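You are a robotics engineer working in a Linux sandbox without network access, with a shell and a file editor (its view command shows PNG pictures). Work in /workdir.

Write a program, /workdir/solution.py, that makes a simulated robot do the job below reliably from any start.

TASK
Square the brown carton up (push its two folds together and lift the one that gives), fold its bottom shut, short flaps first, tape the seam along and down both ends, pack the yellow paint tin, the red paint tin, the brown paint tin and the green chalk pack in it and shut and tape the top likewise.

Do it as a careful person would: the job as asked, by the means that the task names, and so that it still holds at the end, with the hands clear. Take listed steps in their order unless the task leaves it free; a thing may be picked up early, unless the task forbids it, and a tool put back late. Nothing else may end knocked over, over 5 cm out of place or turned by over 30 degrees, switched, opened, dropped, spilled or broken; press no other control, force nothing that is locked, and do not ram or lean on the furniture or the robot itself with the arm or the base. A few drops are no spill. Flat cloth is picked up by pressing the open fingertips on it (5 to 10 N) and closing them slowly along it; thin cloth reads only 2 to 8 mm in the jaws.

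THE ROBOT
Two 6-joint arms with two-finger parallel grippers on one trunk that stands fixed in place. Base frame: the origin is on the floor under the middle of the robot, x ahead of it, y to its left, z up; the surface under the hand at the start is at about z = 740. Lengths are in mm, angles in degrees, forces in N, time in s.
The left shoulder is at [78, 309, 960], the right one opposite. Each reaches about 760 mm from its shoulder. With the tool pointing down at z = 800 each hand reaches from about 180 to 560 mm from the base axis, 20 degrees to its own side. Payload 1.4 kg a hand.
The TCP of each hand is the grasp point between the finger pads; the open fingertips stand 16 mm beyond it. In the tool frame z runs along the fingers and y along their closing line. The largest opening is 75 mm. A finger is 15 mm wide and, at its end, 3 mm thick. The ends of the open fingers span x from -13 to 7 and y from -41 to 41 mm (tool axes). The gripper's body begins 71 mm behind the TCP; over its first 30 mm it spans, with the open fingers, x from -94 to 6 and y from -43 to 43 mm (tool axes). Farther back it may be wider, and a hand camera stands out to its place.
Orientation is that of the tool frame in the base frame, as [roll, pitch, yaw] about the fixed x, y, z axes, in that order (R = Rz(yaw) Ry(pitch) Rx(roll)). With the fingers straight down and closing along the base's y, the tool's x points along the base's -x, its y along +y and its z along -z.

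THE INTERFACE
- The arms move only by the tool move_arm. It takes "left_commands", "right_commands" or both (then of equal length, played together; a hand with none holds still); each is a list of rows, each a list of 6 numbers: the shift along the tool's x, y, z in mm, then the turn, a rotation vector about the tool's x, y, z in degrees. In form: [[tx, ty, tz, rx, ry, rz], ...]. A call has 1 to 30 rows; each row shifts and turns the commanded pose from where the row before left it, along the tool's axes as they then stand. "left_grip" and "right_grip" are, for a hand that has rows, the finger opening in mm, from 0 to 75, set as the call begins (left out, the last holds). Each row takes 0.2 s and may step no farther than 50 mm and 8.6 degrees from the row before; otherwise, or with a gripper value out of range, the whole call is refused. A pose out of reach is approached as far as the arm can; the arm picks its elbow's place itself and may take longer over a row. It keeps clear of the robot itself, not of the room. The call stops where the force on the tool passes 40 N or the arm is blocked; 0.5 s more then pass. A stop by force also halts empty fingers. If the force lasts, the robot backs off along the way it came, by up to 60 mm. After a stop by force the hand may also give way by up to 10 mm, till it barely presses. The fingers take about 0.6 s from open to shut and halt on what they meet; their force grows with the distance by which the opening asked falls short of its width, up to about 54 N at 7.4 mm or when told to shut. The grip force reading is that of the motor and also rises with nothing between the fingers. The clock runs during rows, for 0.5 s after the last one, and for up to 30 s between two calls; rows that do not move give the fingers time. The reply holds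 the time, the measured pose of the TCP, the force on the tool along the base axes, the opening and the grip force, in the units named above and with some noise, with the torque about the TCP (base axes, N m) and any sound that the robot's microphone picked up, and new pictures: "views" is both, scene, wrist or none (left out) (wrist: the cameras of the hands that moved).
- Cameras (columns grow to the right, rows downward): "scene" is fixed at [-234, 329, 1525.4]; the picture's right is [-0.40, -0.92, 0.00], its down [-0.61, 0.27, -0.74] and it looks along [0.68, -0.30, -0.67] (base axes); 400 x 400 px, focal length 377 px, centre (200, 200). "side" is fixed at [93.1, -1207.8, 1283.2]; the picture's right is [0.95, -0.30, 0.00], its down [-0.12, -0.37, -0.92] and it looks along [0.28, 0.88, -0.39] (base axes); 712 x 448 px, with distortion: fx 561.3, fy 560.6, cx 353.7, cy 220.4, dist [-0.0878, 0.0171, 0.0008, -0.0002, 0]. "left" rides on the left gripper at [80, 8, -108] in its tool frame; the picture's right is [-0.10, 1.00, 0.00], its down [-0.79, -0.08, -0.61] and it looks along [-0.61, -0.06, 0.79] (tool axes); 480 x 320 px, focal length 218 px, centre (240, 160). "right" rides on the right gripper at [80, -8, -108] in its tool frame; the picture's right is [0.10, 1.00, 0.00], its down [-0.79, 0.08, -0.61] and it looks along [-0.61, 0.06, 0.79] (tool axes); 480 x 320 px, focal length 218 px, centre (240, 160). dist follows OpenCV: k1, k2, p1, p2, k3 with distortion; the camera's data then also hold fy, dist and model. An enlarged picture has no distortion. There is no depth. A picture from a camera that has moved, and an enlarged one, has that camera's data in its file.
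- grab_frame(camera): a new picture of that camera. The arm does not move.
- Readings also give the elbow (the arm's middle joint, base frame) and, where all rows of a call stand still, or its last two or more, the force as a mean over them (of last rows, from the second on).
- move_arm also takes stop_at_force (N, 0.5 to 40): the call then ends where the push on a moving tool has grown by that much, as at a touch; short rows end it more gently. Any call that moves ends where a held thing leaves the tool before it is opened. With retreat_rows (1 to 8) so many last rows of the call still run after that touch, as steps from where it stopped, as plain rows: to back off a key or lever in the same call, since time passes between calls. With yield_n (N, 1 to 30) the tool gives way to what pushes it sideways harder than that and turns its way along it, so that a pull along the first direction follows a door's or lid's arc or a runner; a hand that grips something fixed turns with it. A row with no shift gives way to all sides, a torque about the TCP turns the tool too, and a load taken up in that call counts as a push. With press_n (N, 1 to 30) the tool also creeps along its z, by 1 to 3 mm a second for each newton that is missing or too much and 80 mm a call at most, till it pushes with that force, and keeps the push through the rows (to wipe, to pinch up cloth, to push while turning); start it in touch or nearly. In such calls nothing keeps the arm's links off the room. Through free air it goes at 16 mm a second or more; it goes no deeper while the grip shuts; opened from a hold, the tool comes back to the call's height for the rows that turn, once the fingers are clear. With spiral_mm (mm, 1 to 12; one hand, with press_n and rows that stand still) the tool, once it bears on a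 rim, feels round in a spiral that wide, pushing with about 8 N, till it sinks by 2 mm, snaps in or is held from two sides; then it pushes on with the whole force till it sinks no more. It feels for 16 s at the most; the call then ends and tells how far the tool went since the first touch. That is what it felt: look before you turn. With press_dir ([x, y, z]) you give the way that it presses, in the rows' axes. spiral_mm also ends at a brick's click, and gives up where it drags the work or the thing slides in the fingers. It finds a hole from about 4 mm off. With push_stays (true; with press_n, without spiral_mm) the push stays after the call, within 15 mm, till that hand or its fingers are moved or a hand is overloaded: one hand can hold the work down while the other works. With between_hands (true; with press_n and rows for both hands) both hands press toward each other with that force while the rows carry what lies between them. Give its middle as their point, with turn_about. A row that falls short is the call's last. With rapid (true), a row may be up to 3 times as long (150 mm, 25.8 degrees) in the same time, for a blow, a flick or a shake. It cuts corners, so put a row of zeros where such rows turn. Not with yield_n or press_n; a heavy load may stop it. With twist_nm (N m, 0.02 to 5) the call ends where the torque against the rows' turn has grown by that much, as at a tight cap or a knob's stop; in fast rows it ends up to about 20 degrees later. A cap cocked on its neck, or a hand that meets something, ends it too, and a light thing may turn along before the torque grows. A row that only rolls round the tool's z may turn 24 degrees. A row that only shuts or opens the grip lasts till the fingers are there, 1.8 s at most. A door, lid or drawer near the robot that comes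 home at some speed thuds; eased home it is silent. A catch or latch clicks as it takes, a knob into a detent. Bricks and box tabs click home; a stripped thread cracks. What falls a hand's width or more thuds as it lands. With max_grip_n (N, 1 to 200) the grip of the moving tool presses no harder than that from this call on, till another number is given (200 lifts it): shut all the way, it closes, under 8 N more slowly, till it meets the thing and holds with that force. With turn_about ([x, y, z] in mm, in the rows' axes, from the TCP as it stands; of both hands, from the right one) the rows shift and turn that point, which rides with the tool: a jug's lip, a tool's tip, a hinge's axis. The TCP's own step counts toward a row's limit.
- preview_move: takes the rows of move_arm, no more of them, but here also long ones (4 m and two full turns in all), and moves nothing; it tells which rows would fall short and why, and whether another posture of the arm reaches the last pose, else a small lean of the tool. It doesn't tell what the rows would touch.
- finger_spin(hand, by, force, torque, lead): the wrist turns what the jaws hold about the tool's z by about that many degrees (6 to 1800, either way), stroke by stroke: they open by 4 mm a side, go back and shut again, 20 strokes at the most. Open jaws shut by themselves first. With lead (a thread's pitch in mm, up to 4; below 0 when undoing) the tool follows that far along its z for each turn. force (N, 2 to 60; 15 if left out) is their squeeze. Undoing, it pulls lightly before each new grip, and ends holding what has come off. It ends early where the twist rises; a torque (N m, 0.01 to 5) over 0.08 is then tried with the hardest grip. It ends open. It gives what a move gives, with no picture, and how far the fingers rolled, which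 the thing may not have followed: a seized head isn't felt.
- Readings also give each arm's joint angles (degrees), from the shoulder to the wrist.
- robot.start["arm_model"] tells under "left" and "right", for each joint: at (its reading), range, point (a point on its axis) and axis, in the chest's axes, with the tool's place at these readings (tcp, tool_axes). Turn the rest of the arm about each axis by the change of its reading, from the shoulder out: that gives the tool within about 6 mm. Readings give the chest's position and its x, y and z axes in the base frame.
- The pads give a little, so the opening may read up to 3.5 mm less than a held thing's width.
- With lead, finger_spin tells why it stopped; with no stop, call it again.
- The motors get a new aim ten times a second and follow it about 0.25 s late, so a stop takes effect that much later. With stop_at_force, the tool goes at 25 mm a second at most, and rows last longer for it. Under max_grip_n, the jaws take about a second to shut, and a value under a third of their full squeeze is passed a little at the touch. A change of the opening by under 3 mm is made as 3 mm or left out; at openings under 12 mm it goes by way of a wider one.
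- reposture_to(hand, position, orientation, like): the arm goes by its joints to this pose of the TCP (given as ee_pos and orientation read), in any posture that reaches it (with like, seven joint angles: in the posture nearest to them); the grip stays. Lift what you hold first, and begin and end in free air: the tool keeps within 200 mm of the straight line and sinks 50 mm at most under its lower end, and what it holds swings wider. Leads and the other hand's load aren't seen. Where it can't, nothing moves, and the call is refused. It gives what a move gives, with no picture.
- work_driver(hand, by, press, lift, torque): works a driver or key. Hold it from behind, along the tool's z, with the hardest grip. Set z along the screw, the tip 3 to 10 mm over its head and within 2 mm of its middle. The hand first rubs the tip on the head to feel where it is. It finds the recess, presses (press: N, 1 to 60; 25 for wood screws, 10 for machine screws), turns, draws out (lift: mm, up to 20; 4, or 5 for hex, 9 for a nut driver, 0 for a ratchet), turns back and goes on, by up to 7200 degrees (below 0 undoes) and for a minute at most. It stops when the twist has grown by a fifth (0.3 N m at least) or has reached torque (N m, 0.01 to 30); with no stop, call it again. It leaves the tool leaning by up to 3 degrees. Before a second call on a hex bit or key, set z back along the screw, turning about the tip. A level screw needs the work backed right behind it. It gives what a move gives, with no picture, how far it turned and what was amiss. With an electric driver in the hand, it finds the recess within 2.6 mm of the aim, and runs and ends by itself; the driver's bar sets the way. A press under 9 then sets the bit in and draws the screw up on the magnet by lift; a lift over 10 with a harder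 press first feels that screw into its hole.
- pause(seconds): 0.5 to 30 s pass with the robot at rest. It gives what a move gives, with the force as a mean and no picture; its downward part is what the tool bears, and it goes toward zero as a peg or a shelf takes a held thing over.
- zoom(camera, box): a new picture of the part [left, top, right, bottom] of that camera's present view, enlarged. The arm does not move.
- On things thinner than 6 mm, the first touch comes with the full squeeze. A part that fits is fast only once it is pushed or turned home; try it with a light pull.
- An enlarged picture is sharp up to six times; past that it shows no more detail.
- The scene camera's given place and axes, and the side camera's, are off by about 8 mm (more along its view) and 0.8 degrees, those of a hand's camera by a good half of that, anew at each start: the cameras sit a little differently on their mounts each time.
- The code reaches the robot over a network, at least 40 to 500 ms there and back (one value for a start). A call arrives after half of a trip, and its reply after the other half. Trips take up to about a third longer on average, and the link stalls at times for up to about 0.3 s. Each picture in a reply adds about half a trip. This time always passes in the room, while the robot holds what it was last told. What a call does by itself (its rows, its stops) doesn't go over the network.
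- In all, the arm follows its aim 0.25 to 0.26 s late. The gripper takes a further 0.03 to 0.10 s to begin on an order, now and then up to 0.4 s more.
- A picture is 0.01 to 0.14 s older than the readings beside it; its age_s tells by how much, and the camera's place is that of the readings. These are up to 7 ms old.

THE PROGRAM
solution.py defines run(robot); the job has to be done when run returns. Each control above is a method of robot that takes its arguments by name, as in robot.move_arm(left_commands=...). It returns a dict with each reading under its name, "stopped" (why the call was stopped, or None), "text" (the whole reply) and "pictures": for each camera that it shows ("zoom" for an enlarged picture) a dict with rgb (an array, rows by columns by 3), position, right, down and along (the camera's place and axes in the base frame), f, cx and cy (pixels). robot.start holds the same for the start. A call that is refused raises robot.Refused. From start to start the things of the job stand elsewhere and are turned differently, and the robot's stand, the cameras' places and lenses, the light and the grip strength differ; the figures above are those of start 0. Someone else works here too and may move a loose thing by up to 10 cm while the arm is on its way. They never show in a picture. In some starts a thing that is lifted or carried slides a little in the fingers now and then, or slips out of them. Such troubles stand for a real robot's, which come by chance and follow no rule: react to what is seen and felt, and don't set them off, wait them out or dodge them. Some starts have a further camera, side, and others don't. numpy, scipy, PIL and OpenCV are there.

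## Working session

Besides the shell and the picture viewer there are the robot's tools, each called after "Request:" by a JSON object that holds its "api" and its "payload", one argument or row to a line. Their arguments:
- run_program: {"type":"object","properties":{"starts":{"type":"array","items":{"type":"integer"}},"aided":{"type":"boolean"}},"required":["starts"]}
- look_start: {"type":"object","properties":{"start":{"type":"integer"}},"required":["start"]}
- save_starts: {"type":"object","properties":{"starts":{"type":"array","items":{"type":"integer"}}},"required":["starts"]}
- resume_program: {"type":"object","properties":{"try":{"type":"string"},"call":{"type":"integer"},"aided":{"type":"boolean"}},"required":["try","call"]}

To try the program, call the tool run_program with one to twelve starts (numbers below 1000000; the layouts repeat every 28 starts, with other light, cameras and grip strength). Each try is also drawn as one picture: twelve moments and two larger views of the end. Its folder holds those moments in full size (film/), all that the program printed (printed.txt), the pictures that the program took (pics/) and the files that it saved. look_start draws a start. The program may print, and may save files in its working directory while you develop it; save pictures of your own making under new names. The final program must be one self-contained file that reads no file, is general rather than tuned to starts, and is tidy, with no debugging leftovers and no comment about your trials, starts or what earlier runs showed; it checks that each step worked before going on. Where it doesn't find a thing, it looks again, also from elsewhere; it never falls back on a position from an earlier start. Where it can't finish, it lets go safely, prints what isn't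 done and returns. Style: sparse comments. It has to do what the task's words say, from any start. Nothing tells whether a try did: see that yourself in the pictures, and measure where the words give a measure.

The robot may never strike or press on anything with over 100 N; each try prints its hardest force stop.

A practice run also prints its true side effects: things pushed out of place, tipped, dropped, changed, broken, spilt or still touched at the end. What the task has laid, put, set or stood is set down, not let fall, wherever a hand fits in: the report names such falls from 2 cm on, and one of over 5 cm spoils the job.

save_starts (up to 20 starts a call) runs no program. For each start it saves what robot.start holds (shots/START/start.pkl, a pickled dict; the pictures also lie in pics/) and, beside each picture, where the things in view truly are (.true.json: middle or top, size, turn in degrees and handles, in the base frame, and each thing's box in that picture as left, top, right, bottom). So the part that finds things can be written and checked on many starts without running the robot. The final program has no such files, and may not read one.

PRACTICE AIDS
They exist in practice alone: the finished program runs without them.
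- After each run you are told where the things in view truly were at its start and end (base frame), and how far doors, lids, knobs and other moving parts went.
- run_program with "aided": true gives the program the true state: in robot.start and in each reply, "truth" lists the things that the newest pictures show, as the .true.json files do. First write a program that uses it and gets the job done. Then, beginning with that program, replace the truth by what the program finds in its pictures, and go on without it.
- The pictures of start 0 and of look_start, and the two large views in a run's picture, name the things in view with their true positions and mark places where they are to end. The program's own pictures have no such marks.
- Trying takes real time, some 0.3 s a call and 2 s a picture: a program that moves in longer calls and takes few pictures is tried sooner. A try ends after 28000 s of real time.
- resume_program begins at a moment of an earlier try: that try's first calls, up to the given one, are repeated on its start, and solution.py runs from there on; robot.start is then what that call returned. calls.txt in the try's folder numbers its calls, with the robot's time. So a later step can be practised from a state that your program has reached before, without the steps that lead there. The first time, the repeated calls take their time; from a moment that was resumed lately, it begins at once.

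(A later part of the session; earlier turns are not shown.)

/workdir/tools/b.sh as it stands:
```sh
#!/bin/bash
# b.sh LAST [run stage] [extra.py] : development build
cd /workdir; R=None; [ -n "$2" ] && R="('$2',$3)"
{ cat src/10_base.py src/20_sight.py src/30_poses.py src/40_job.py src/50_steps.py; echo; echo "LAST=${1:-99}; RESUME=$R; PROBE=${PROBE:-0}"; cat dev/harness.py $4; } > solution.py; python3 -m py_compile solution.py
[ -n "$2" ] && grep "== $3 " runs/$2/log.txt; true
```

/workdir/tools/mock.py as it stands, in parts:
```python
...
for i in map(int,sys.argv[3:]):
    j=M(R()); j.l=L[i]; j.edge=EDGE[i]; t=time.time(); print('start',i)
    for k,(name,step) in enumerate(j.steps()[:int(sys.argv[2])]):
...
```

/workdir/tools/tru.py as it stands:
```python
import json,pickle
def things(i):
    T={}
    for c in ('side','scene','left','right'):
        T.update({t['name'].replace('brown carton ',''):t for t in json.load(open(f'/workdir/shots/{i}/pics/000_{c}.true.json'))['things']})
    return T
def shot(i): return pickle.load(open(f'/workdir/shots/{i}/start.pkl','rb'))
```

```bash
cd /workdir; cat src/50_steps.py
```

```text
# ---------------------------------------------------------------- the job

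# Where the carton best stands for each step (x, y, yaw), as far as the table and the things on it allow.
SQUARING_SPOT, SHORT_FLAPS_SPOT, LONG_FLAPS_SPOT = (440, -120, -90), (405, 0, -90), (480, -120, -85)
TAPING_SPOT, TURNING_SPOT, PACKING_SPOT = (460, -60, -28), (415, 0, -90), (400, 10, -42)


def sheared(lying, shear):
    """The lying carton opened to another angle over the wall that stays down."""
    return lying.at((*level(*lying.spot)(70 * (cos(shear) - cos(lying.shear)), 0, 0)[:2], lying.yaw), shear=shear)


class Roller:
    """Leads the tape gun's roller along the carton, learning where the surface is from how the arm gives."""

    def __init__(self, bench, rim):
        self.bench, self.rim, self.shift, self.pull = bench, rim, np.zeros(3), 0.0

    def pose(self, distance, lean, force, out=0):
        point, normal, run = track(distance)
        pose = rolling(self.rim, point + self.shift + normal * (out - force), lean)
        return pose.pushing(self.rim.R @ (self.pull * run - force * normal), TAPING.inverse()(ROLLER))

    def roll(self, distance, force, lean=None, left=None):
        """Returns how far the roller stays behind."""
        lean = gun_lean(distance) if lean is None else lean
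        self.bench.move(left, self.pose(distance, lean, force), step=6, swing=3)
        point = (self.rim.inverse() @ self.bench.right.pose @ TAPING.inverse())(ROLLER) - self.shift * (1, 0, 1)
        got = distance_on_track(point)
        on_track, normal, _ = track(got)
        above = (point - on_track) @ normal + force
        self.bench.report('roll', V(distance, lean, force), V(distance - got, above, point[1], self.pull), self.shift, self.bench.reply.get('heard', ''))  #DEV
        if abs(distance - got) > 35 or abs(above) > 25:
            raise Trouble('the roller has left the carton')
        self.pull = np.clip(self.pull + 0.08 * (distance - got), -1, 4)
        self.shift = self.shift + normal * above * (force > 3) - V(0, 0.5 * point[1], 0)
        return distance - got

    def round_edge(self, *distances):
        for distance in distances:
            behind = self.roll(distance, 1.5)
        for _ in range(6):
            if behind < 3:
                return
            self.shift += min(behind / 4, 5) * track(distances[-1])[1]
            behind = self.roll(distances[-1], 1.5)
        raise Trouble('the roller does not get round the edge')


class Job(Bench):
    def make_room(self):
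        if 'unseen' in self.blocks:
            self.rest()
            self.survey()
        self.park_gun()
        self.clear_table()
        self.bring(self.squaring_room, SQUARING_SPOT)
        self.calibrate(self.glances(), self.carton.spot, 9)

    def park_gun(self):
        """Has the tape gun lie out of the way, turned so that it can be taken for taping."""
        def spot(x):
            return V(*place(V(*x[:2], 0), Rz(x[2]), TAPING.p).p[:2], x[2])

        def margins(spot):
            yield (self.on_table([spot])[0] - 30) / 3
            yield self.clearance(block_of('gun', spot), 'gun') / 2
            for grip in (TAPING, carrying('gun', 0, 25)):
                yield from self.reach('right', 'gun', spot, grip)

        x, margin = nearest(lambda x: margins(spot(x)), (340, -630, 50), (20, 30, 6), (7, 5, 3))
        here = self.spots['gun'][:3]
        if np.hypot(*(here - spot(x))[:2]) > 70 or min(margins(here)) < min(2, margin - 3):
            self.shift_gun(spot(x))

    def return_gun(self):
        if self.gun_home:
            posture, grip = self.gun_home
            home = self.right.true(posture) @ grip.inverse()
            spot = V(*home.p[:2], atan(home.R[1, 0], home.R[0, 0]))
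            self.shift_gun(spot)
            if np.hypot(*self.spots['gun'][:2] - spot[:2]) > 20 or abs(wrap(self.spots['gun'][2] - spot[2])) > 12:
                raise Trouble('the tape gun is not at its place')

    def squaring_room(self, carton):
        flat = sheared(carton, FLAT)
        yield self.room(left=(backing(flat, 0), SHUT), right=(at_fold(flat, 'right', 255, 0), SHUT))
        yield self.room(left=(backing(flat, 100), SHUT), right=(raising(flat, (100, 6), 100), SHUT))
        yield self.room(right=(raising(flat, (100, 6), 157), SHUT))
        yield self.room(left=(standing_up(sheared(flat, 100), flat.spot, 0) @ Pose((0, 0, -55)), OPEN)) + 6

    def square(self):
        if self.carton.shear < 55:
            self.push_folds(self.bring(self.squaring_room, SQUARING_SPOT))
            if self.look().shear < 55:
                raise Trouble('the carton does not stay open')

    def push_folds(self, carton):
        flat, first = sheared(carton, FLAT), carton.shear
        hinge = self.feel_for_fold(flat, first)

        def push(angles, share=1):
            """Returns how much farther apart the fingertips are than the folds should be."""
            self.move([backing(flat, a, share) for a in angles], [raising(flat, hinge, a, share) for a in angles], step=12)
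            span = np.linalg.norm(self.left.pose(TIP) - self.right.pose(EDGE))
            self.report('span', angles[-1], span - np.hypot(193 + 140 * cos(angles[-1]), 140 * sin(angles[-1])))  #DEV
            return span - np.hypot(193 + 140 * cos(angles[-1]), 140 * sin(angles[-1]))

        self.expected = [sheared(flat, shear) for shear in (85, 50, 25)]
        if abs(push([first], 0.3)) > 16:
            raise Trouble('the fingers are not on the folds')
        way = np.linspace(first, first + 36, 10)
        if push(way) > 10:
            push(way[::-1])
            raise Trouble('the fold does not give')
        push(np.arange(way[-1] + 4, 106, 4))
        self.move([at_fold(flat, 'left', -130, 10, lean=50), at_fold(flat, 'left', -170, 70, lean=45),
                   at_fold(flat, 'left', -250, 160)])
        self.move(right=[raising(flat, hinge, a) for a in range(109, 158, 4)], step=12)
        self.move(right=[raising(flat, hinge, a, max(0, (a - 100) / 57), max(0, 100 - a)) for a in range(150, 74, -5)])
        self.move(right=raising(flat, hinge, 75, 0, 65).moved(0, 0, 20))

    def feel_for_fold(self, flat, angle):
        """Sets the fingertips on the folds, the right one level with the crease: pushed above or below it, nothing gives."""
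        def swung(z, by):
            return self.right.true(self.right.joints(at_fold(flat, 'right', 82 + 140 * cos(angle), z)) - (by, 0, 0, 0, 0, 0))

        self.travel('left', at_fold(flat, 'left', -114, 70), 0)
        self.travel('right', at_fold(flat, 'right', 255, 70), 0)
        self.move(at_fold(flat, 'left', -113, 12), at_fold(flat, 'right', 254, 12), step=15)
        self.settle(*SIDE, within=2)
        self.move(at_fold(flat, 'left', -108, 2, 0, 8), at_fold(flat, 'right', 254, 0, 0, 4), step=5)
        z = crease = self.right.pose(EDGE)[2] - TABLE + 3 + 140 * sin(angle)
        for _ in range(8):
            self.move(right=[swung(z - 5, 5)] + [swung(z, by) for by in range(5, -1, -1)], step=7)
            miss = self.right.pose(EDGE)[2] - TABLE - crease
            self.report('fold', z, miss)  #DEV
            if abs(miss) < 1.4:
                return 82, z - 140 * sin(angle)
            self.move(right=swung(z, 5), step=10)
            z -= 0.6 * miss
        raise Trouble('the fingertip does not meet the crease')

    def short_flaps_room(self, carton):
        for side in SIDE:
            for angle, out in ((0, 55), (90, 0), (130, 0), (165, 0)):
                yield self.room(**{side: (on_short_flap(carton.rim, side, angle, out), SHUT),
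                                   OTHER[side]: (steadying(carton, OTHER[side]), SHUT)})
            yield self.room(**{side: (steadying(carton, side) @ Pose((0, 0, -65)), OPEN)})

    def standing_room(self, carton):
        for share in (1, 0.7):
            yield self.room(left=(standing_up(self.carton, carton.spot, share), SHUT))
        yield from self.short_flaps_room(carton)

    def stand_up(self):
        if self.carton.roll == 0:
            return
        lying = replace(self.carton, upper=STRAIGHT, lower=STRAIGHT)
        spot, _ = self.station(self.standing_room, SHORT_FLAPS_SPOT, roll=0)
        grip = pinch(lying, 1, -50, -45, -28)
        self.travel('left', grip.moved(0, 0, -22) @ Pose((0, 0, -55)), 70)
        self.move(left=grip.moved(0, 0, -22), step=12)
        self.move(left=[grip.moved(0, 0, -12)] * 4, left_grip=0)
        self.check_pinch('left')
        standing = lying.at(spot, roll=0)
        self.expected = [standing]
        self.move(left=[standing_up(lying, spot, share) for share in np.linspace(0, 1, 19)[1:]])
        self.move(left=[pinch(standing, 1, -50, -45, bend) for bend in (-7, 0)], step=8, swing=3)
        self.let_flap_go('left', 40, 60)
        if self.look().roll != 0:
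            raise Trouble('the carton does not stand up')

    def fold(self, flap, angle, crease, room, spot):
        """Creases a flap so that it stays at about this angle."""
        if self.carton.upper[flap] < angle / 2:
            carton = self.bring(room, spot)
            self.expected = [replace(carton, upper=carton.upper[:flap] + (angle,) + carton.upper[flap + 1:])]
            crease(carton)
            if self.look().upper[flap] < angle / 2:
                raise Trouble('the flap does not stay folded')

    def fold_short_flaps(self):
        for side in ('right', 'left'):
            self.fold(2 + SIDE[side], 74, partial(self.crease_short_flap, side), self.short_flaps_room, SHORT_FLAPS_SPOT)

    def crease_short_flap(self, side, carton):
        """Bends a short flap deep into the carton, so that it stays about level, while the other hand holds on."""
        s, arm, holder = -SIDE[side], self.arms[side], self.arms[OTHER[side]]
        self.pinch_flap(holder.side, steadying(carton, holder.side), 65, 60)
        held, first = holder.aim, holder.pose.p
        rim = square = carton.rim @ Pose(-s * V(70 * cos(carton.shear), 70 * sin(carton.shear) - 70, 0))
        self.travel(side, on_short_flap(rim, side, 0, 30 + max(0, 82 * cos(carton.shear))), 60)
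        self.settle(side)
        angles, force = [-14, -14, -14], 2
        for _ in range(20):
            aim = min(angles[-1] + (14 if angles[-1] < 40 else 20), 168)
            normal = rim.R @ V(s * cos(aim), 0, sin(aim))
            self.move(**{side: on_short_flap(rim, side, aim, 0, force), side + '_grip': 60 * (max(angles) < 45),
                         holder.side: held.pushing(force * normal * (1, 1, 0), np.zeros(3))}, step=12)
            rim = square.moved((holder.pose.p - first) * (1, 1, 0))
            lag = arm.pose(PAD) - arm.aim(PAD)
            point = rim.inverse()(arm.pose(PAD) - normal * (3.5 + 10 * abs(normal @ arm.aim.R[:, 0])))
            angles.append(wrap(atan(100 - s * point[0], point[2] + 3.5) - 90) + 90)
            force = np.clip(force + 0.2 * lag @ normal, 0, 12)
            self.probe(aim, angles[-1], force)  #DEV
            if angles[-1] > 152 or force > 11 and angles[-1] - angles[-3] < 3:
                break
        self.report('short', side, V(*angles[3:]), force)  #DEV
        way = [on_short_flap(rim, side, a) for a in (150, 135, 120, 100, 85) if a < angles[-1] or a == 85]
        self.move(**{side: way + [way[-1].moved(0, 0, 90)], holder.side: held}, step=15)
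        self.let_flap_go(holder.side, 40, 70)
        if angles[-1] > 60:
            self.expected = [replace(self.expected[0], x=rim.p[0], y=rim.p[1], shear=np.clip(carton.shear, 87, 93))]

    def long_flaps_room(self, carton):
        for s in (1, -1):
            keeper = on_both_short_flaps(carton, s, -4), OPEN
            yield self.room(left=(bending(carton, s, 0) @ Pose((0, 0, -50)), SHUT), right=(on_both_short_flaps(carton, s, 90), OPEN))
            yield self.room(left=(bending(carton, s, 40), SHUT), right=keeper)
            yield self.room(left=(bending(carton, s, 82), SHUT))

    def fold_long_flaps(self):
        for s in (1, -1):
            self.fold(1 + s, 40, partial(self.crease_long_flap, s), self.long_flaps_room, LONG_FLAPS_SPOT)

    def crease_long_flap(self, s, carton):
        """Rolls a long flap down over the short ones, which the right hand keeps down till it covers them."""
        covered = 44 if s > 0 else 32
        self.travel('right', on_both_short_flaps(carton, s, 85), 75)
        self.move(right=on_both_short_flaps(carton, s, 60), step=15)
        self.settle('right')
        self.move(right=[on_both_short_flaps(carton, s, 20), on_both_short_flaps(carton, s, -4, 4)], step=6)
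        self.pinch_flap('left', pinch(carton, s, -86, -83), 50, 45)
        self.move(left=[bending(carton, s, a) for a in np.linspace(0, covered, 7)[1:]], step=10, swing=4)
        self.move(right=[on_both_short_flaps(carton, s, z) for z in (20, 90)], step=15)
        self.move(left=[bending(carton, s, a) for a in np.linspace(covered, 82, 7)[1:]], step=10, swing=4)
        self.move(left=[bending(carton, s, a) for a in (70, 60, 50)] + [pinch(carton, s, -86, -83, 42)], step=10, swing=4)
        self.let_flap_go('left', 20, 50)

    def taping_room(self, carton):
        gun = np.vstack([hand_balls(20), balls_of('gun', TAPING)])
        first, second = (on_both_long_flaps(carton, 3), hand_balls(45)), (beside_seam(carton, 4), SHUT)
        for distance, left in ((-TAPE_END, first), (-110, first), (-35, first), (82, second), (125, second), (TAPE_END, second)):
            point, normal, _ = track(distance)
            out = 25 * (abs(distance) == TAPE_END)
            yield self.room('gun', left=left, right=(rolling(carton.rim, point + out * normal, gun_lean(distance)), gun))
        yield self.room('gun', left=second, right=(rolling(carton.rim, point + out * normal, 28), gun))
        yield self.room(left=(on_both_long_flaps(carton, 80), OPEN))

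    def tape(self):
        self.park_gun()
        carton = self.bring(self.taping_room, TAPING_SPOT)
        self.pick('right', 'gun', lambda: TAPING)
        self.run_tape(carton)
        self.rest('left')
        self.report('inhand', 'after', views=[self.snap('right')])  #DEV
        self.put('right', self.spots['gun'])
        carton = self.look()
        views = self.views + self.view('right', carton.rim(103, 0, -25), carton.yaw + 135, 200, 45)
        self.rest()
        shown = list(tape_shown(views, carton.rim))
        self.report('tape', shown, carton, views=views)  #DEV
        if min(carton.upper) < 80 or any(share < 0.7 for share in shown if share is not None):
            raise Trouble('the tape does not lie along the seam and down both ends')

    def run_tape(self, carton):
        roller = Roller(self, carton.rim)
        self.travel('right', roller.pose(-TAPE_END, 0, 0, 29))
        self.settle('right')
        self.report('inhand', 'before', views=[self.snap('right')])  #DEV
        self.travel('left', on_both_long_flaps(carton, 80), 75)
        self.settle('left')
        for z, force, opening in ((42, 3, 75), (25, 9, 60), (12, 11, 45), (3, 12, 45)):
            self.move(left=on_both_long_flaps(carton, z, force), left_grip=opening, step=5)
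        self.move(right=roller.pose(-TAPE_END, 0, 0, 4), step=5)
        self.settle('right')
        roller.roll(-TAPE_END, 7)
        roller.pull = 0.8
        for distance in (10, 20, 30, 38):
            roller.roll(distance - TAPE_END, 7)
        roller.round_edge(-130, -120, -110, -100, -88)
        for distance in (-88, -76, -63, -50, -35):
            roller.roll(distance, 7)
        away = on_both_long_flaps(carton, 20)
        self.move(left=[on_both_long_flaps(carton, 4), away, away.moved(carton.rim.R @ V(-100, 60, 50))])
        self.expected = [replace(carton, upper=CLOSED)]
        self.blocks['carton'] = self.expected[0].block
        self.travel('left', Pose((330, 330, 1000), hand(-30, 30)), 0)
        for distance in (-20, -5, 10, 25, 40, 55, 70, 82):
            roller.roll(distance, 7)
        self.travel('left', beside_seam(carton, 35))
        self.settle('left')
        self.move(left=[beside_seam(carton, 8), beside_seam(carton, 4, 15)], step=8)
        roller.roll(90, 7)
        roller.round_edge(95, 105, 115, 125, 137)
        roller.shift[2] = 0
        for distance in (137, 146, 155, 164, TAPE_END):
            roller.roll(distance, 7, left=beside_seam(carton, 4, 15, 3))
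        for lean in range(52, 27, -6):
            roller.roll(TAPE_END, 5, lean)
            if 'snap' in str(self.reply.get('heard')):
                break
        roller.pull = 0
        self.move(beside_seam(carton, 4, 15), roller.pose(TAPE_END, lean, 0, 20), step=5)
        self.move([beside_seam(carton, 4), beside_seam(carton, 35)], roller.pose(TAPE_END, lean, 0, 25).moved(0, 0, 70), step=10)

    def tipping(self, carton, spot):
        """The hold and the frames that tip the carton away from the robot by a quarter turn."""
        way = between(carton, carton.at(spot, roll=carton.roll + 90), 7)
        hold = (54, 118, (-28, -12)) if carton.roll == 0 else (54, 30, (-22, -28))
        return hold, way, [carton.frame] + [c.frame.moved(0, 0, 15) for c in way] + [way[-1].frame]

    def turning_room(self, carton):
        for roll in range(int(carton.roll), 91, 90):
            hold, way, frames = self.tipping(replace(carton, roll=roll), carton.spot)
            for carton_, frame, out in zip(way[::3], frames[::4], (25, 0, 25)):
                yield self.footing(carton_) + 3
                for side in SIDE:
                    pose = astride(frame, side, *hold, out=out)
                    yield self.room(**{side: (pose, SHUT)})

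    def turn_over(self):
        while self.carton.roll < 180:
            carton = self.bring(self.turning_room, TURNING_SPOT) if self.carton.roll == 0 else self.carton
            hold, way, frames = self.tipping(carton, self.station(self.turning_room, TURNING_SPOT)[0])
            self.expected = way[-1:]
            self.carry(frames, dict.fromkeys(SIDE, hold), 103.5, 10)
            if self.look().roll == carton.roll:
                raise Trouble('the carton does not turn over')
        self.note_carton(replace(self.carton, roll=0, upper=STRAIGHT, lower=CLOSED, shear=180 - self.carton.shear))

    def packing_room(self, carton):
        for name in GOODS:
            for inset, z in ((16, 225), (0, 150), (0, 35)):
                yield self.room(left=(in_slot(carton, name, inset, z), OPEN))

    def pack(self, name):
        def choose():
            grip, margin = self.packing_grip(name, self.spots[name])
            return grip if margin > 2 else None

        if name not in self.spots:
            return
        carton = self.bring(self.packing_room, PACKING_SPOT)
        if not self.pick('left', name, choose):
            self.park(name)
            self.pick('left', name, choose)
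        floor = SIZES[name][2] + 5
        self.travel('left', in_slot(carton, name, 16, 225))
        self.move(left=[in_slot(carton, name, *at) for at in ((16, 185), (0, 150), (0, floor + 50))], step=15)
        self.settle('left')
        self.move(left=[in_slot(carton, name, 0, floor + z) for z in (16, 0)], step=6)
        self.report('packed', name, self.left.pose.p - self.left.aim.p, self.left.width)  #DEV
        self.empty('left')
        self.grip('left', self.left.width + 10)
        self.move(left=[in_slot(carton, name, *at) for at in ((0, 140), (11, 205))], step=20, rest=2)
        self.report('inside', name, carton, views=[self.snap('left')])  #DEV
        del self.spots[name]
        self.look()

    def do(self, step):
        """Runs a step; after a mishap, lets go, looks and runs it again from where things stand."""
        for left in (3, 2, 1, 0):
            try:
                if left < 3 and self.carton:
                    self.look()
                return step()
            except (Trouble, self.robot.Refused) as trouble:
                self.report('TROUBLE', trouble)  #DEV
                with suppress(Trouble):
                    self.let_go()
                if not left:
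                    raise

    def steps(self):
        return [('make room', self.make_room), ('square the carton up', self.square), ('stand it on its top', self.stand_up),
                ("fold the bottom's short flaps", self.fold_short_flaps), ("fold the bottom's long flaps", self.fold_long_flaps),
                ('tape the bottom', self.tape), ('turn the carton over', self.turn_over),
                *[(f'pack the {GOODS[name]}', partial(self.pack, name)) for name in GOODS],
                ("fold the top's short flaps", self.fold_short_flaps), ("fold the top's long flaps", self.fold_long_flaps),
                ('tape the top', self.tape), ('put the tape gun back', self.return_gun)]
```

```bash
cd /workdir; sed -i 's/^EDGE=/NEAR=/; s/j.edge=EDGE\[i\]/j.edge=NEAR[i]/' tools/mock.py; time python3 tools/mock.py low 15 2 7; tools/b.sh 99
```

```text
start 2
  calls 563 cpu 16
start 7
  calls 568 cpu 20
real	0m36.301s
user	0m36.465s
sys	0m0.032s
```

Request:
{"api": "run_program", "payload": {
  "starts": [0,1,2,4,5,7,8,9],
  "aided": true
}}

```text
start 0: the program ran to its end; ended at 2165 s after 1152 calls; force stops 0; side effects: none; picture: runs/108_start0/film.png
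truly, at the start (base frame, mm): yellow paint tin middle [368.0, 18.0, 759.0], turned 62.0 degrees; brown carton inside top [350.0, -192.0, 813.0], turned -110.0 degrees; red paint tin middle [369.0, 192.0, 759.0], turned 145.0 degrees; brown paint tin middle [469.0, 87.0, 759.0], turned 75.0 degrees; green chalk pack middle [279.0, 107.0, 753.0], turned -117.0 degrees; brown carton back wall middle [343.0, -339.0, 751.0], turned to 178.0 degrees (shut 90.0, open 0.0); brown carton back bottom flap middle [262.0, -309.0, 751.0], turned to 0.0 degrees (shut 90.0, open 0.0); brown carton left wall middle [402.0, -180.0, 748.0], turned to 2.0 degrees (shut 90.0, open 0.0); brown carton front bottom flap middle [311.0, -178.0, 742.0], turned to 0.0 degrees (shut 90.0, open 0.0); brown carton left bottom flap middle [325.0, -151.0, 748.0], turned to 0.0 degrees (shut 90.0, open 0.0); brown carton right wall middle [332.0, -367.0, 744.0], turned to 2.0 degrees (shut 90.0, open 0.0); brown carton right bottom flap middle [255.0, -338.0, 744.0], turned to -0.0 degrees (shut 90.0, open 0.0); brown carton back top flap middle [423.0, -369.0, 751.0], turned to 0.0 degrees (shut 90.0, open 0.0); brown carton front top flap middle [472.0, -238.0, 742.0], turned to 0.0 degrees (shut 90.0, open 0.0); brown carton left top flap middle [479.0, -209.0, 748.0], turned to 0.0 degrees (shut 90.0, open 0.0); brown carton right top flap middle [409.0, -396.0, 744.0], turned to -0.0 degrees (shut 90.0, open 0.0)
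truly, at the end (base frame, mm): brown carton middle [534.0, -259.0, 792.0], turned -80.0 degrees; yellow paint tin middle [437.0, -324.0, 766.0], turned 117.0 degrees; brown carton inside top [463.0, -272.0, 748.0], turned -80.0 degrees; red paint tin middle [495.0, -232.0, 766.0], turned -3.0 degrees; brown paint tin middle [506.0, -304.0, 766.0], turned -25.0 degrees; green chalk pack middle [427.0, -247.0, 760.0], turned 10.0 degrees; brown carton back top flap middle [393.0, -288.0, 879.0], turned to 0.6 degrees (shut 90.0, open 0.0); brown carton right top flap middle [474.0, -339.0, 843.0], turned to 83.4 degrees (shut 90.0, open 0.0); brown carton back wall middle [393.0, -288.0, 793.0], turned to 91.6 degrees (shut 90.0, open 0.0); brown carton front top flap middle [513.0, -263.0, 871.0], turned to 37.4 degrees (shut 90.0, open 0.0); brown carton right wall middle [481.0, -374.0, 792.0], turned to 88.4 degrees (shut 90.0, open 0.0); brown carton left top flap middle [453.0, -208.0, 841.0], turned to 87.2 degrees (shut 90.0, open 0.0); red tape gun middle [365.0, -623.0, 769.0], turned 43.0 degrees; brown carton back bottom flap middle [428.0, -282.0, 742.0], turned to 89.9 degrees (shut 90.0, open 0.0); brown carton right bottom flap middle [474.0, -339.0, 746.0], turned to 89.7 degrees (shut 90.0, open 0.0); brown carton left wall middle [445.0, -174.0, 792.0], turned to 88.4 degrees (shut 90.0, open 0.0)
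truly, parts that move: brown carton back wall turns from 90 (shut) to 0 (open) degrees: 178 at the start, 45 to 178 on the way, 91.6 at the end; brown carton back bottom flap turns from 90 (shut) to 0 (open) degrees: 0 at the start, -18.9 to 90.3 on the way, 89.9 at the end; brown carton left wall turns from 90 (shut) to 0 (open) degrees: 2 at the start, 2 to 135 on the way, 88.4 at the end; brown carton front bottom flap turns from 90 (shut) to 0 (open) degrees: 0 at the start, -0.1 to 90.4 on the way, 90 at the end; brown carton left bottom flap turns from 90 (shut) to 0 (open) degrees: 0 at the start, 0 to 138.4 on the way, 89.7 at the end; brown carton right wall turns from 90 (shut) to 0 (open) degrees: 2 at the start, 2 to 135 on the way, 88.4 at the end; brown carton right bottom flap turns from 90 (shut) to 0 (open) degrees: -0 at the start, -0 to 132.4 on the way, 89.7 at the end; brown carton back top flap turns from 90 (shut) to 0 (open) degrees: 0 at the start, -1.5 to 4.8 on the way, 0.6 at the end
FAILED 12 fold the top's long flaps 1152 Trouble('the flap is not between the fingers')

start 1: the program ran to its end; ended at 2733 s after 1479 calls; force stops 0; side effects: none; picture: runs/108_start1/film.png
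truly, at the start (base frame, mm): brown carton middle [385.0, -263.0, 742.0], turned -16.0 degrees; yellow paint tin middle [330.0, 47.0, 759.0], turned -167.0 degrees; brown carton inside top [373.0, -306.0, 813.0], turned -16.0 degrees; red paint tin middle [389.0, -61.0, 759.0], turned 134.0 degrees; brown paint tin middle [468.0, 123.0, 759.0], turned 118.0 degrees; green chalk pack middle [378.0, 167.0, 753.0], turned 123.0 degrees; brown carton left wall middle [356.0, -255.0, 748.0], turned to 2.0 degrees (shut 90.0, open 0.0); brown carton left top flap middle [380.0, -175.0, 748.0], turned to 0.0 degrees (shut 90.0, open 0.0); brown carton front top flap middle [410.0, -180.0, 742.0], turned to 0.0 degrees (shut 90.0, open 0.0); brown carton left bottom flap middle [333.0, -334.0, 748.0], turned to 0.0 degrees (shut 90.0, open 0.0); brown carton front bottom flap middle [361.0, -346.0, 742.0], turned to 0.0 degrees (shut 90.0, open 0.0); brown carton back wall middle [519.0, -303.0, 751.0], turned to 178.0 degrees (shut 90.0, open 0.0); brown carton back top flap middle [544.0, -220.0, 751.0], turned to 0.0 degrees (shut 90.0, open 0.0); brown carton back bottom flap middle [495.0, -385.0, 751.0], turned to 0.0 degrees (shut 90.0, open 0.0); brown carton right bottom flap middle [525.0, -390.0, 744.0], turned to -0.0 degrees (shut 90.0, open 0.0); red tape gun middle [479.0, -561.0, 769.0], turned -12.0 degrees
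truly, at the end (base frame, mm): brown carton middle [515.0, 39.0, 792.0], turned -29.0 degrees; yellow paint tin middle [500.0, -82.0, 766.0], turned -23.0 degrees; brown carton inside top [480.0, -23.0, 748.0], turned -29.0 degrees; red paint tin middle [469.0, 25.0, 766.0], turned 150.0 degrees; brown paint tin middle [535.0, -11.0, 766.0], turned -3.0 degrees; green chalk pack middle [435.0, -35.0, 760.0], turned -119.0 degrees; red tape gun middle [478.0, -559.0, 769.0], turned -12.0 degrees; brown carton back wall middle [450.0, -89.0, 792.0], turned to 92.6 degrees (shut 90.0, open 0.0); brown carton back top flap middle [467.0, -58.0, 843.0], turned to 90.1 degrees (shut 90.0, open 0.0)
truly, parts that move: brown carton left wall turns from 90 (shut) to 0 (open) degrees: 2 at the start, 2 to 135 on the way, 87.4 at the end; brown carton left top flap turns from 90 (shut) to 0 (open) degrees: 0 at the start, 0 to 137.9 on the way, 89.9 at the end; brown carton front top flap turns from 90 (shut) to 0 (open) degrees: 0 at the start, -1.7 to 90.3 on the way, 90.2 at the end; brown carton left bottom flap turns from 90 (shut) to 0 (open) degrees: 0 at the start, 0 to 134.6 on the way, 89.7 at the end; brown carton front bottom flap turns from 90 (shut) to 0 (open) degrees: 0 at the start, -1.4 to 90.3 on the way, 90 at the end; brown carton back wall turns from 90 (shut) to 0 (open) degrees: 178 at the start, 45 to 178 on the way, 92.6 at the end; brown carton back top flap turns from 90 (shut) to 0 (open) degrees: 0 at the start, -1.9 to 90.4 on the way, 90.1 at the end; brown carton back bottom flap turns from 90 (shut) to 0 (open) degrees: 0 at the start, -20.2 to 90.3 on the way, 90 at the end
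done 1479

start 2: the program ran to its end; ended at 2152 s after 1119 calls; force stops 0; side effects: none; picture: runs/108_start2/film.png
truly, at the start (base frame, mm): brown carton middle [351.0, -74.0, 742.0], turned -88.0 degrees; yellow paint tin middle [592.0, 59.0, 759.0], turned 168.0 degrees; brown carton inside top [307.0, -76.0, 813.0], turned -88.0 degrees; red paint tin middle [454.0, 216.0, 759.0], turned 146.0 degrees; brown paint tin middle [361.0, 132.0, 759.0], turned -132.0 degrees; green chalk pack middle [470.0, 106.0, 753.0], turned -173.0 degrees; brown carton left bottom flap middle [268.0, -47.0, 748.0], turned to 0.0 degrees (shut 90.0, open 0.0); brown carton front bottom flap middle [265.0, -77.0, 742.0], turned to 0.0 degrees (shut 90.0, open 0.0); brown carton left wall middle [350.0, -44.0, 748.0], turned to 2.0 degrees (shut 90.0, open 0.0); brown carton back bottom flap middle [270.0, -217.0, 751.0], turned to 0.0 degrees (shut 90.0, open 0.0); brown carton back wall middle [356.0, -214.0, 751.0], turned to 178.0 degrees (shut 90.0, open 0.0); brown carton left top flap middle [433.0, -41.0, 748.0], turned to 0.0 degrees (shut 90.0, open 0.0); brown carton front top flap middle [437.0, -71.0, 742.0], turned to 0.0 degrees (shut 90.0, open 0.0); brown carton right bottom flap middle [275.0, -247.0, 744.0], turned to -0.0 degrees (shut 90.0, open 0.0); brown carton right wall middle [357.0, -244.0, 744.0], turned to 2.0 degrees (shut 90.0, open 0.0); brown carton back top flap middle [442.0, -211.0, 751.0], turned to 0.0 degrees (shut 90.0, open 0.0)
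truly, at the end (base frame, mm): brown carton middle [546.0, 66.0, 792.0], turned -29.0 degrees; yellow paint tin middle [528.0, -54.0, 766.0], turned -136.0 degrees; brown carton inside top [512.0, 3.0, 748.0], turned -29.0 degrees; red paint tin middle [502.0, 53.0, 766.0], turned 40.0 degrees; brown paint tin middle [568.0, 19.0, 766.0], turned 165.0 degrees; green chalk pack middle [471.0, -11.0, 760.0], turned -118.0 degrees; red tape gun middle [505.0, -444.0, 769.0], turned 23.0 degrees; brown carton left top flap middle [457.0, 34.0, 839.0], turned to 89.9 degrees (shut 90.0, open 0.0); brown carton left wall middle [425.0, 49.0, 792.0], turned to 87.2 degrees (shut 90.0, open 0.0)
truly, parts that move: brown carton left bottom flap turns from 90 (shut) to 0 (open) degrees: 0 at the start, 0 to 137 on the way, 89.7 at the end; brown carton front bottom flap turns from 90 (shut) to 0 (open) degrees: 0 at the start, -0.6 to 90.4 on the way, 90 at the end; brown carton left wall turns from 90 (shut) to 0 (open) degrees: 2 at the start, 2 to 135 on the way, 87.2 at the end; brown carton back bottom flap turns from 90 (shut) to 0 (open) degrees: 0 at the start, -19.3 to 90.3 on the way, 90 at the end; brown carton back wall turns from 90 (shut) to 0 (open) degrees: 178 at the start, 45 to 178 on the way, 92.8 at the end; brown carton left top flap turns from 90 (shut) to 0 (open) degrees: 0 at the start, 0 to 137.8 on the way, 89.9 at the end; brown carton front top flap turns from 90 (shut) to 0 (open) degrees: 0 at the start, -0.4 to 90.3 on the way, 90.2 at the end; brown carton right bottom flap turns from 90 (shut) to 0 (open) degrees: -0 at the start, -0 to 136.6 on the way, 89.7 at the end
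done 1119

start 4: the program ran to its end; ended at 2477 s after 1427 calls; force stops 0; side effects: none; picture: runs/108_start4/film.png
truly, at the start (base frame, mm): yellow paint tin middle [412.0, -17.0, 759.0], turned -178.0 degrees; brown carton inside top [325.0, -160.0, 813.0], turned -90.0 degrees; red paint tin middle [554.0, 7.0, 759.0], turned 107.0 degrees; brown paint tin middle [445.0, 180.0, 759.0], turned 11.0 degrees; green chalk pack middle [361.0, 83.0, 753.0], turned -141.0 degrees; brown carton left wall middle [370.0, -130.0, 748.0], turned to 2.0 degrees (shut 90.0, open 0.0); brown carton left bottom flap middle [288.0, -130.0, 748.0], turned to 0.0 degrees (shut 90.0, open 0.0); brown carton front bottom flap middle [284.0, -160.0, 742.0], turned to 0.0 degrees (shut 90.0, open 0.0); brown carton left top flap middle [452.0, -130.0, 748.0], turned to 0.0 degrees (shut 90.0, open 0.0); brown carton front top flap middle [456.0, -160.0, 742.0], turned to 0.0 degrees (shut 90.0, open 0.0); brown carton back wall middle [370.0, -300.0, 751.0], turned to 178.0 degrees (shut 90.0, open 0.0); brown carton back bottom flap middle [284.0, -300.0, 751.0], turned to 0.0 degrees (shut 90.0, open 0.0); brown carton back top flap middle [456.0, -300.0, 751.0], turned to 0.0 degrees (shut 90.0, open 0.0); brown carton right wall middle [370.0, -330.0, 744.0], turned to 2.0 degrees (shut 90.0, open 0.0); brown carton right bottom flap middle [288.0, -330.0, 744.0], turned to -0.0 degrees (shut 90.0, open 0.0); brown carton right top flap middle [452.0, -330.0, 744.0], turned to -0.0 degrees (shut 90.0, open 0.0)
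truly, at the end (base frame, mm): brown carton middle [512.0, 29.0, 792.0], turned -35.0 degrees; yellow paint tin middle [486.0, -91.0, 766.0], turned -81.0 degrees; brown carton inside top [471.0, -30.0, 748.0], turned -35.0 degrees; red paint tin middle [467.0, 22.0, 766.0], turned -18.0 degrees; brown paint tin middle [530.0, -23.0, 766.0], turned -68.0 degrees; green chalk pack middle [427.0, -38.0, 760.0], turned -126.0 degrees; red tape gun middle [403.0, -555.0, 769.0], turned 10.0 degrees; brown carton back wall middle [434.0, -92.0, 792.0], turned to 92.6 degrees (shut 90.0, open 0.0); brown carton back top flap middle [455.0, -63.0, 843.0], turned to 90.1 degrees (shut 90.0, open 0.0)
truly, parts that move: brown carton left wall turns from 90 (shut) to 0 (open) degrees: 2 at the start, 2 to 135 on the way, 87.4 at the end; brown carton left bottom flap turns from 90 (shut) to 0 (open) degrees: 0 at the start, 0 to 138.3 on the way, 89.7 at the end; brown carton front bottom flap turns from 90 (shut) to 0 (open) degrees: 0 at the start, -1.3 to 90.4 on the way, 90 at the end; brown carton left top flap turns from 90 (shut) to 0 (open) degrees: 0 at the start, 0 to 137.7 on the way, 90 at the end; brown carton front top flap turns from 90 (shut) to 0 (open) degrees: 0 at the start, -0.1 to 90.3 on the way, 90.3 at the end; brown carton back wall turns from 90 (shut) to 0 (open) degrees: 178 at the start, 45 to 178 on the way, 92.6 at the end; brown carton back bottom flap turns from 90 (shut) to 0 (open) degrees: 0 at the start, -17.5 to 90.3 on the way, 90 at the end; brown carton back top flap turns from 90 (shut) to 0 (open) degrees: 0 at the start, -1.7 to 90.3 on the way, 90.1 at the end
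done 1427

start 5: the program ran to its end; ended at 252 s after 157 calls; force stops 0; side effects: none; picture: runs/108_start5/film.png
truly, at the start (base frame, mm): brown carton middle [522.0, 48.0, 742.0], turned -91.0 degrees; yellow paint tin middle [366.0, 205.0, 759.0], turned -86.0 degrees; brown carton inside top [478.0, 49.0, 813.0], turned -91.0 degrees; red paint tin middle [386.0, 310.0, 759.0], turned 104.0 degrees; brown paint tin middle [290.0, 126.0, 759.0], turned -154.0 degrees; green chalk pack middle [600.0, 218.0, 753.0], turned 178.0 degrees; brown carton back bottom flap middle [433.0, -89.0, 751.0], turned to 0.0 degrees (shut 90.0, open 0.0); brown carton front bottom flap middle [436.0, 50.0, 742.0], turned to 0.0 degrees (shut 90.0, open 0.0); brown carton right bottom flap middle [436.0, -120.0, 744.0], turned to -0.0 degrees (shut 90.0, open 0.0); brown carton left bottom flap middle [440.0, 80.0, 748.0], turned to 0.0 degrees (shut 90.0, open 0.0); brown carton back wall middle [519.0, -91.0, 751.0], turned to 178.0 degrees (shut 90.0, open 0.0); brown carton right wall middle [518.0, -122.0, 744.0], turned to 2.0 degrees (shut 90.0, open 0.0); brown carton left wall middle [523.0, 79.0, 748.0], turned to 2.0 degrees (shut 90.0, open 0.0); brown carton back top flap middle [605.0, -93.0, 751.0], turned to 0.0 degrees (shut 90.0, open 0.0); brown carton right top flap middle [601.0, -123.0, 744.0], turned to -0.0 degrees (shut 90.0, open 0.0); brown carton front top flap middle [609.0, 46.0, 742.0], turned to 0.0 degrees (shut 90.0, open 0.0)
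truly, at the end (base frame, mm): brown carton middle [522.0, 48.0, 742.0], turned -91.0 degrees; yellow paint tin middle [355.0, 436.0, 759.0], turned -69.0 degrees; brown carton inside top [478.0, 49.0, 813.0], turned -91.0 degrees; red paint tin middle [386.0, 310.0, 759.0], turned 104.0 degrees; brown paint tin middle [458.0, 437.0, 759.0], turned -102.0 degrees; green chalk pack middle [600.0, 218.0, 753.0], turned 178.0 degrees; red tape gun middle [347.0, -588.0, 769.0], turned 49.0 degrees; brown carton right bottom flap middle [436.0, -120.0, 744.0], turned to -0.0 degrees (shut 90.0, open 0.0)
truly, parts that move: brown carton back bottom flap turns from 90 (shut) to 0 (open) degrees: 0 at the start, 0 to 0 on the way, 0 at the end; brown carton front bottom flap turns from 90 (shut) to 0 (open) degrees: 0 at the start, 0 to 0 on the way, 0 at the end; brown carton right bottom flap turns from 90 (shut) to 0 (open) degrees: -0 at the start, -0 to -0 on the way, -0 at the end; brown carton left bottom flap turns from 90 (shut) to 0 (open) degrees: 0 at the start, 0 to 0 on the way, 0 at the end; brown carton back wall turns from 90 (shut) to 0 (open) degrees: 178 at the start, 178 to 178 on the way, 178 at the end; brown carton right wall turns from 90 (shut) to 0 (open) degrees: 2 at the start, 2 to 2 on the way, 2 at the end; brown carton left wall turns from 90 (shut) to 0 (open) degrees: 2 at the start, 2 to 2 on the way, 2 at the end; brown carton back top flap turns from 90 (shut) to 0 (open) degrees: 0 at the start, 0 to 0 on the way, 0 at the end
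FAILED 0 make room 157 Trouble('out of reach')

start 7: the program ran to its end; ended at 1934 s after 1069 calls; force stops 0; side effects: none; picture: runs/108_start7/film.png
truly, at the start (base frame, mm): brown carton middle [297.0, -180.0, 742.0], turned -63.0 degrees; yellow paint tin middle [468.0, -109.0, 759.0], turned 124.0 degrees; brown carton inside top [257.0, -200.0, 813.0], turned -63.0 degrees; red paint tin middle [393.0, 74.0, 759.0], turned -12.0 degrees; brown paint tin middle [487.0, -19.0, 759.0], turned 145.0 degrees; green chalk pack middle [314.0, 137.0, 753.0], turned 75.0 degrees; brown carton back wall middle [360.0, -305.0, 751.0], turned to 178.0 degrees (shut 90.0, open 0.0); brown carton left wall middle [284.0, -153.0, 748.0], turned to 2.0 degrees (shut 90.0, open 0.0); brown carton back top flap middle [437.0, -266.0, 751.0], turned to 0.0 degrees (shut 90.0, open 0.0); brown carton front top flap middle [374.0, -141.0, 742.0], turned to 0.0 degrees (shut 90.0, open 0.0); brown carton left top flap middle [357.0, -116.0, 748.0], turned to 0.0 degrees (shut 90.0, open 0.0); brown carton back bottom flap middle [282.0, -343.0, 751.0], turned to 0.0 degrees (shut 90.0, open 0.0); brown carton front bottom flap middle [220.0, -218.0, 742.0], turned to 0.0 degrees (shut 90.0, open 0.0); brown carton left bottom flap middle [210.0, -190.0, 748.0], turned to 0.0 degrees (shut 90.0, open 0.0); brown carton right wall middle [373.0, -332.0, 744.0], turned to 2.0 degrees (shut 90.0, open 0.0); brown carton right top flap middle [447.0, -295.0, 744.0], turned to -0.0 degrees (shut 90.0, open 0.0)
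truly, at the end (base frame, mm): brown carton middle [396.0, -60.0, 861.0], turned -35.0 degrees; yellow paint tin middle [501.0, 338.0, 759.0], turned 169.0 degrees; brown carton inside top [438.0, -1.0, 906.0], turned -35.0 degrees; red paint tin middle [357.0, 278.0, 759.0], turned 29.0 degrees; brown paint tin middle [297.0, 318.0, 759.0], turned -138.0 degrees; green chalk pack middle [478.0, 282.0, 753.0], turned 151.0 degrees; red tape gun middle [363.0, -578.0, 769.0], turned 56.0 degrees; brown carton left wall middle [356.0, 56.0, 861.0], turned to 87.6 degrees (shut 90.0, open 0.0); brown carton left bottom flap middle [385.0, 34.0, 908.0], turned to 90.0 degrees (shut 90.0, open 0.0); brown carton front bottom flap middle [417.0, -31.0, 912.0], turned to 90.2 degrees (shut 90.0, open 0.0); brown carton back bottom flap middle [463.0, 25.0, 912.0], turned to 90.3 degrees (shut 90.0, open 0.0); brown carton right bottom flap middle [495.0, -40.0, 908.0], turned to 90.0 degrees (shut 90.0, open 0.0); brown carton back wall middle [483.0, 54.0, 861.0], turned to 92.4 degrees (shut 90.0, open 0.0); brown carton left top flap middle [356.0, 56.0, 779.0], turned to 0.0 degrees (shut 90.0, open 0.0); brown carton front top flap middle [397.0, -59.0, 775.0], turned to 1.9 degrees (shut 90.0, open 0.0); brown carton right wall middle [523.0, -61.0, 861.0], turned to 87.6 degrees (shut 90.0, open 0.0)
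truly, parts that move: brown carton back wall turns from 90 (shut) to 0 (open) degrees: 178 at the start, 45 to 178 on the way, 92.4 at the end; brown carton left wall turns from 90 (shut) to 0 (open) degrees: 2 at the start, 2 to 135.1 on the way, 87.6 at the end; brown carton back top flap turns from 90 (shut) to 0 (open) degrees: 0 at the start, -1 to 3.1 on the way, -1 at the end; brown carton front top flap turns from 90 (shut) to 0 (open) degrees: 0 at the start, -0.2 to 4.6 on the way, 1.9 at the end; brown carton left top flap turns from 90 (shut) to 0 (open) degrees: 0 at the start, 0 to 0 on the way, 0 at the end; brown carton back bottom flap turns from 90 (shut) to 0 (open) degrees: 0 at the start, -20.4 to 90.3 on the way, 90.3 at the end; brown carton front bottom flap turns from 90 (shut) to 0 (open) degrees: 0 at the start, -0.7 to 90.4 on the way, 90.2 at the end; brown carton left bottom flap turns from 90 (shut) to 0 (open) degrees: 0 at the start, 0 to 150.7 on the way, 90 at the end
FAILED 5 tape the bottom 1069 Trouble('the tape does not lie along the seam and down both ends')

start 8: the program ran to its end; ended at 2236 s after 1131 calls; force stops 0; side effects: none; picture: runs/108_start8/film.png
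truly, at the start (base frame, mm): brown carton middle [432.0, -101.0, 742.0], turned -107.0 degrees; yellow paint tin middle [497.0, 205.0, 759.0], turned 14.0 degrees; brown carton inside top [389.0, -89.0, 813.0], turned -107.0 degrees; red paint tin middle [591.0, 226.0, 759.0], turned -89.0 degrees; brown paint tin middle [416.0, 64.0, 759.0], turned -45.0 degrees; green chalk pack middle [330.0, 215.0, 753.0], turned 101.0 degrees; brown carton left bottom flap middle [361.0, -49.0, 748.0], turned to 0.0 degrees (shut 90.0, open 0.0); brown carton front bottom flap middle [349.0, -77.0, 742.0], turned to 0.0 degrees (shut 90.0, open 0.0); brown carton left wall middle [440.0, -73.0, 748.0], turned to 2.0 degrees (shut 90.0, open 0.0); brown carton back bottom flap middle [309.0, -211.0, 751.0], turned to 0.0 degrees (shut 90.0, open 0.0); brown carton back wall middle [391.0, -236.0, 751.0], turned to 178.0 degrees (shut 90.0, open 0.0); brown carton right bottom flap middle [304.0, -241.0, 744.0], turned to -0.0 degrees (shut 90.0, open 0.0); brown carton right wall middle [383.0, -265.0, 744.0], turned to 2.0 degrees (shut 90.0, open 0.0); brown carton left top flap middle [519.0, -96.0, 748.0], turned to 0.0 degrees (shut 90.0, open 0.0); brown carton front top flap middle [514.0, -126.0, 742.0], turned to 0.0 degrees (shut 90.0, open 0.0); brown carton back top flap middle [474.0, -260.0, 751.0], turned to 0.0 degrees (shut 90.0, open 0.0)
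truly, at the end (base frame, mm): brown carton middle [521.0, 62.0, 792.0], turned -32.0 degrees; yellow paint tin middle [498.0, -54.0, 766.0], turned 54.0 degrees; red paint tin middle [475.0, 54.0, 766.0], turned 127.0 degrees; brown paint tin middle [538.0, 10.0, 766.0], turned -133.0 degrees; green chalk pack middle [438.0, -9.0, 760.0], turned -122.0 degrees; red tape gun middle [475.0, -461.0, 769.0], turned -9.0 degrees; brown carton left top flap middle [430.0, 36.0, 839.0], turned to 89.9 degrees (shut 90.0, open 0.0); brown carton left wall middle [399.0, 54.0, 792.0], turned to 87.2 degrees (shut 90.0, open 0.0); brown carton back wall middle [449.0, -63.0, 792.0], turned to 92.8 degrees (shut 90.0, open 0.0)
truly, parts that move: brown carton left bottom flap turns from 90 (shut) to 0 (open) degrees: 0 at the start, -0.5 to 137.9 on the way, 89.7 at the end; brown carton front bottom flap turns from 90 (shut) to 0 (open) degrees: 0 at the start, -0.8 to 90.4 on the way, 90 at the end; brown carton left wall turns from 90 (shut) to 0 (open) degrees: 2 at the start, 2 to 111 on the way, 87.2 at the end; brown carton back bottom flap turns from 90 (shut) to 0 (open) degrees: 0 at the start, -17.3 to 90.3 on the way, 90 at the end; brown carton back wall turns from 90 (shut) to 0 (open) degrees: 178 at the start, 69 to 178 on the way, 92.8 at the end; brown carton right bottom flap turns from 90 (shut) to 0 (open) degrees: -0 at the start, -0 to 132.3 on the way, 89.7 at the end; brown carton right wall turns from 90 (shut) to 0 (open) degrees: 2 at the start, 2 to 111 on the way, 87.2 at the end; brown carton left top flap turns from 90 (shut) to 0 (open) degrees: 0 at the start, 0 to 137.8 on the way, 89.9 at the end
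done 1131

start 9: the program ran to its end; ended at 647 s after 398 calls; force stops 0; side effects: none; picture: runs/108_start9/film.png
truly, at the start (base frame, mm): yellow paint tin middle [633.0, 81.0, 759.0], turned 119.0 degrees; brown carton inside top [326.0, -137.0, 813.0], turned -93.0 degrees; red paint tin middle [493.0, 170.0, 759.0], turned 118.0 degrees; brown paint tin middle [473.0, 68.0, 759.0], turned -53.0 degrees; green chalk pack middle [317.0, 46.0, 753.0], turned 7.0 degrees; brown carton left bottom flap middle [290.0, -104.0, 748.0], turned to 0.0 degrees (shut 90.0, open 0.0); brown carton front bottom flap middle [284.0, -134.0, 742.0], turned to 0.0 degrees (shut 90.0, open 0.0); brown carton left wall middle [372.0, -109.0, 748.0], turned to 2.0 degrees (shut 90.0, open 0.0); brown carton back bottom flap middle [276.0, -274.0, 751.0], turned to 0.0 degrees (shut 90.0, open 0.0); brown carton left top flap middle [454.0, -114.0, 748.0], turned to 0.0 degrees (shut 90.0, open 0.0); brown carton back wall middle [362.0, -279.0, 751.0], turned to 178.0 degrees (shut 90.0, open 0.0); brown carton front top flap middle [456.0, -144.0, 742.0], turned to 0.0 degrees (shut 90.0, open 0.0); brown carton right bottom flap middle [278.0, -304.0, 744.0], turned to -0.0 degrees (shut 90.0, open 0.0); brown carton right wall middle [361.0, -309.0, 744.0], turned to 2.0 degrees (shut 90.0, open 0.0); brown carton back top flap middle [448.0, -284.0, 751.0], turned to 0.0 degrees (shut 90.0, open 0.0); brown carton right top flap middle [443.0, -314.0, 744.0], turned to -0.0 degrees (shut 90.0, open 0.0)
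truly, at the end (base frame, mm): yellow paint tin middle [691.0, 45.0, 759.0], turned 133.0 degrees; brown carton inside top [326.0, -137.0, 813.0], turned -93.0 degrees; red paint tin middle [513.0, 315.0, 759.0], turned 135.0 degrees; brown paint tin middle [333.0, 399.0, 759.0], turned -53.0 degrees; green chalk pack middle [434.0, 398.0, 753.0], turned -7.0 degrees; brown carton right bottom flap middle [278.0, -304.0, 744.0], turned to -0.0 degrees (shut 90.0, open 0.0); brown carton right wall middle [361.0, -309.0, 744.0], turned to 2.0 degrees (shut 90.0, open 0.0); brown carton back bottom flap middle [276.0, -274.0, 751.0], turned to 0.0 degrees (shut 90.0, open 0.0); brown carton back wall middle [362.0, -279.0, 751.0], turned to 178.0 degrees (shut 90.0, open 0.0); red tape gun middle [357.0, -590.0, 769.0], turned 48.0 degrees; brown carton right top flap middle [443.0, -314.0, 744.0], turned to -0.0 degrees (shut 90.0, open 0.0); brown carton back top flap middle [448.0, -284.0, 751.0], turned to 0.0 degrees (shut 90.0, open 0.0); brown carton front bottom flap middle [284.0, -134.0, 742.0], turned to 0.0 degrees (shut 90.0, open 0.0); brown carton left bottom flap middle [290.0, -104.0, 748.0], turned to 0.0 degrees (shut 90.0, open 0.0); brown carton left wall middle [372.0, -109.0, 748.0], turned to 2.0 degrees (shut 90.0, open 0.0); brown carton front top flap middle [456.0, -144.0, 742.0], turned to 0.0 degrees (shut 90.0, open 0.0)
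truly, parts that move: brown carton left bottom flap turns from 90 (shut) to 0 (open) degrees: 0 at the start, 0 to 0 on the way, 0 at the end; brown carton front bottom flap turns from 90 (shut) to 0 (open) degrees: 0 at the start, 0 to 0 on the way, 0 at the end; brown carton left wall turns from 90 (shut) to 0 (open) degrees: 2 at the start, 2 to 2 on the way, 2 at the end; brown carton back bottom flap turns from 90 (shut) to 0 (open) degrees: 0 at the start, 0 to 0 on the way, 0 at the end; brown carton left top flap turns from 90 (shut) to 0 (open) degrees: 0 at the start, 0 to 0 on the way, 0 at the end; brown carton back wall turns from 90 (shut) to 0 (open) degrees: 178 at the start, 178 to 178 on the way, 178 at the end; brown carton front top flap turns from 90 (shut) to 0 (open) degrees: 0 at the start, 0 to 0 on the way, 0 at the end; brown carton right bottom flap turns from 90 (shut) to 0 (open) degrees: -0 at the start, -0 to -0 on the way, -0 at the end
FAILED 0 make room 398 Trouble('the yellow paint tin can not be picked up')
```

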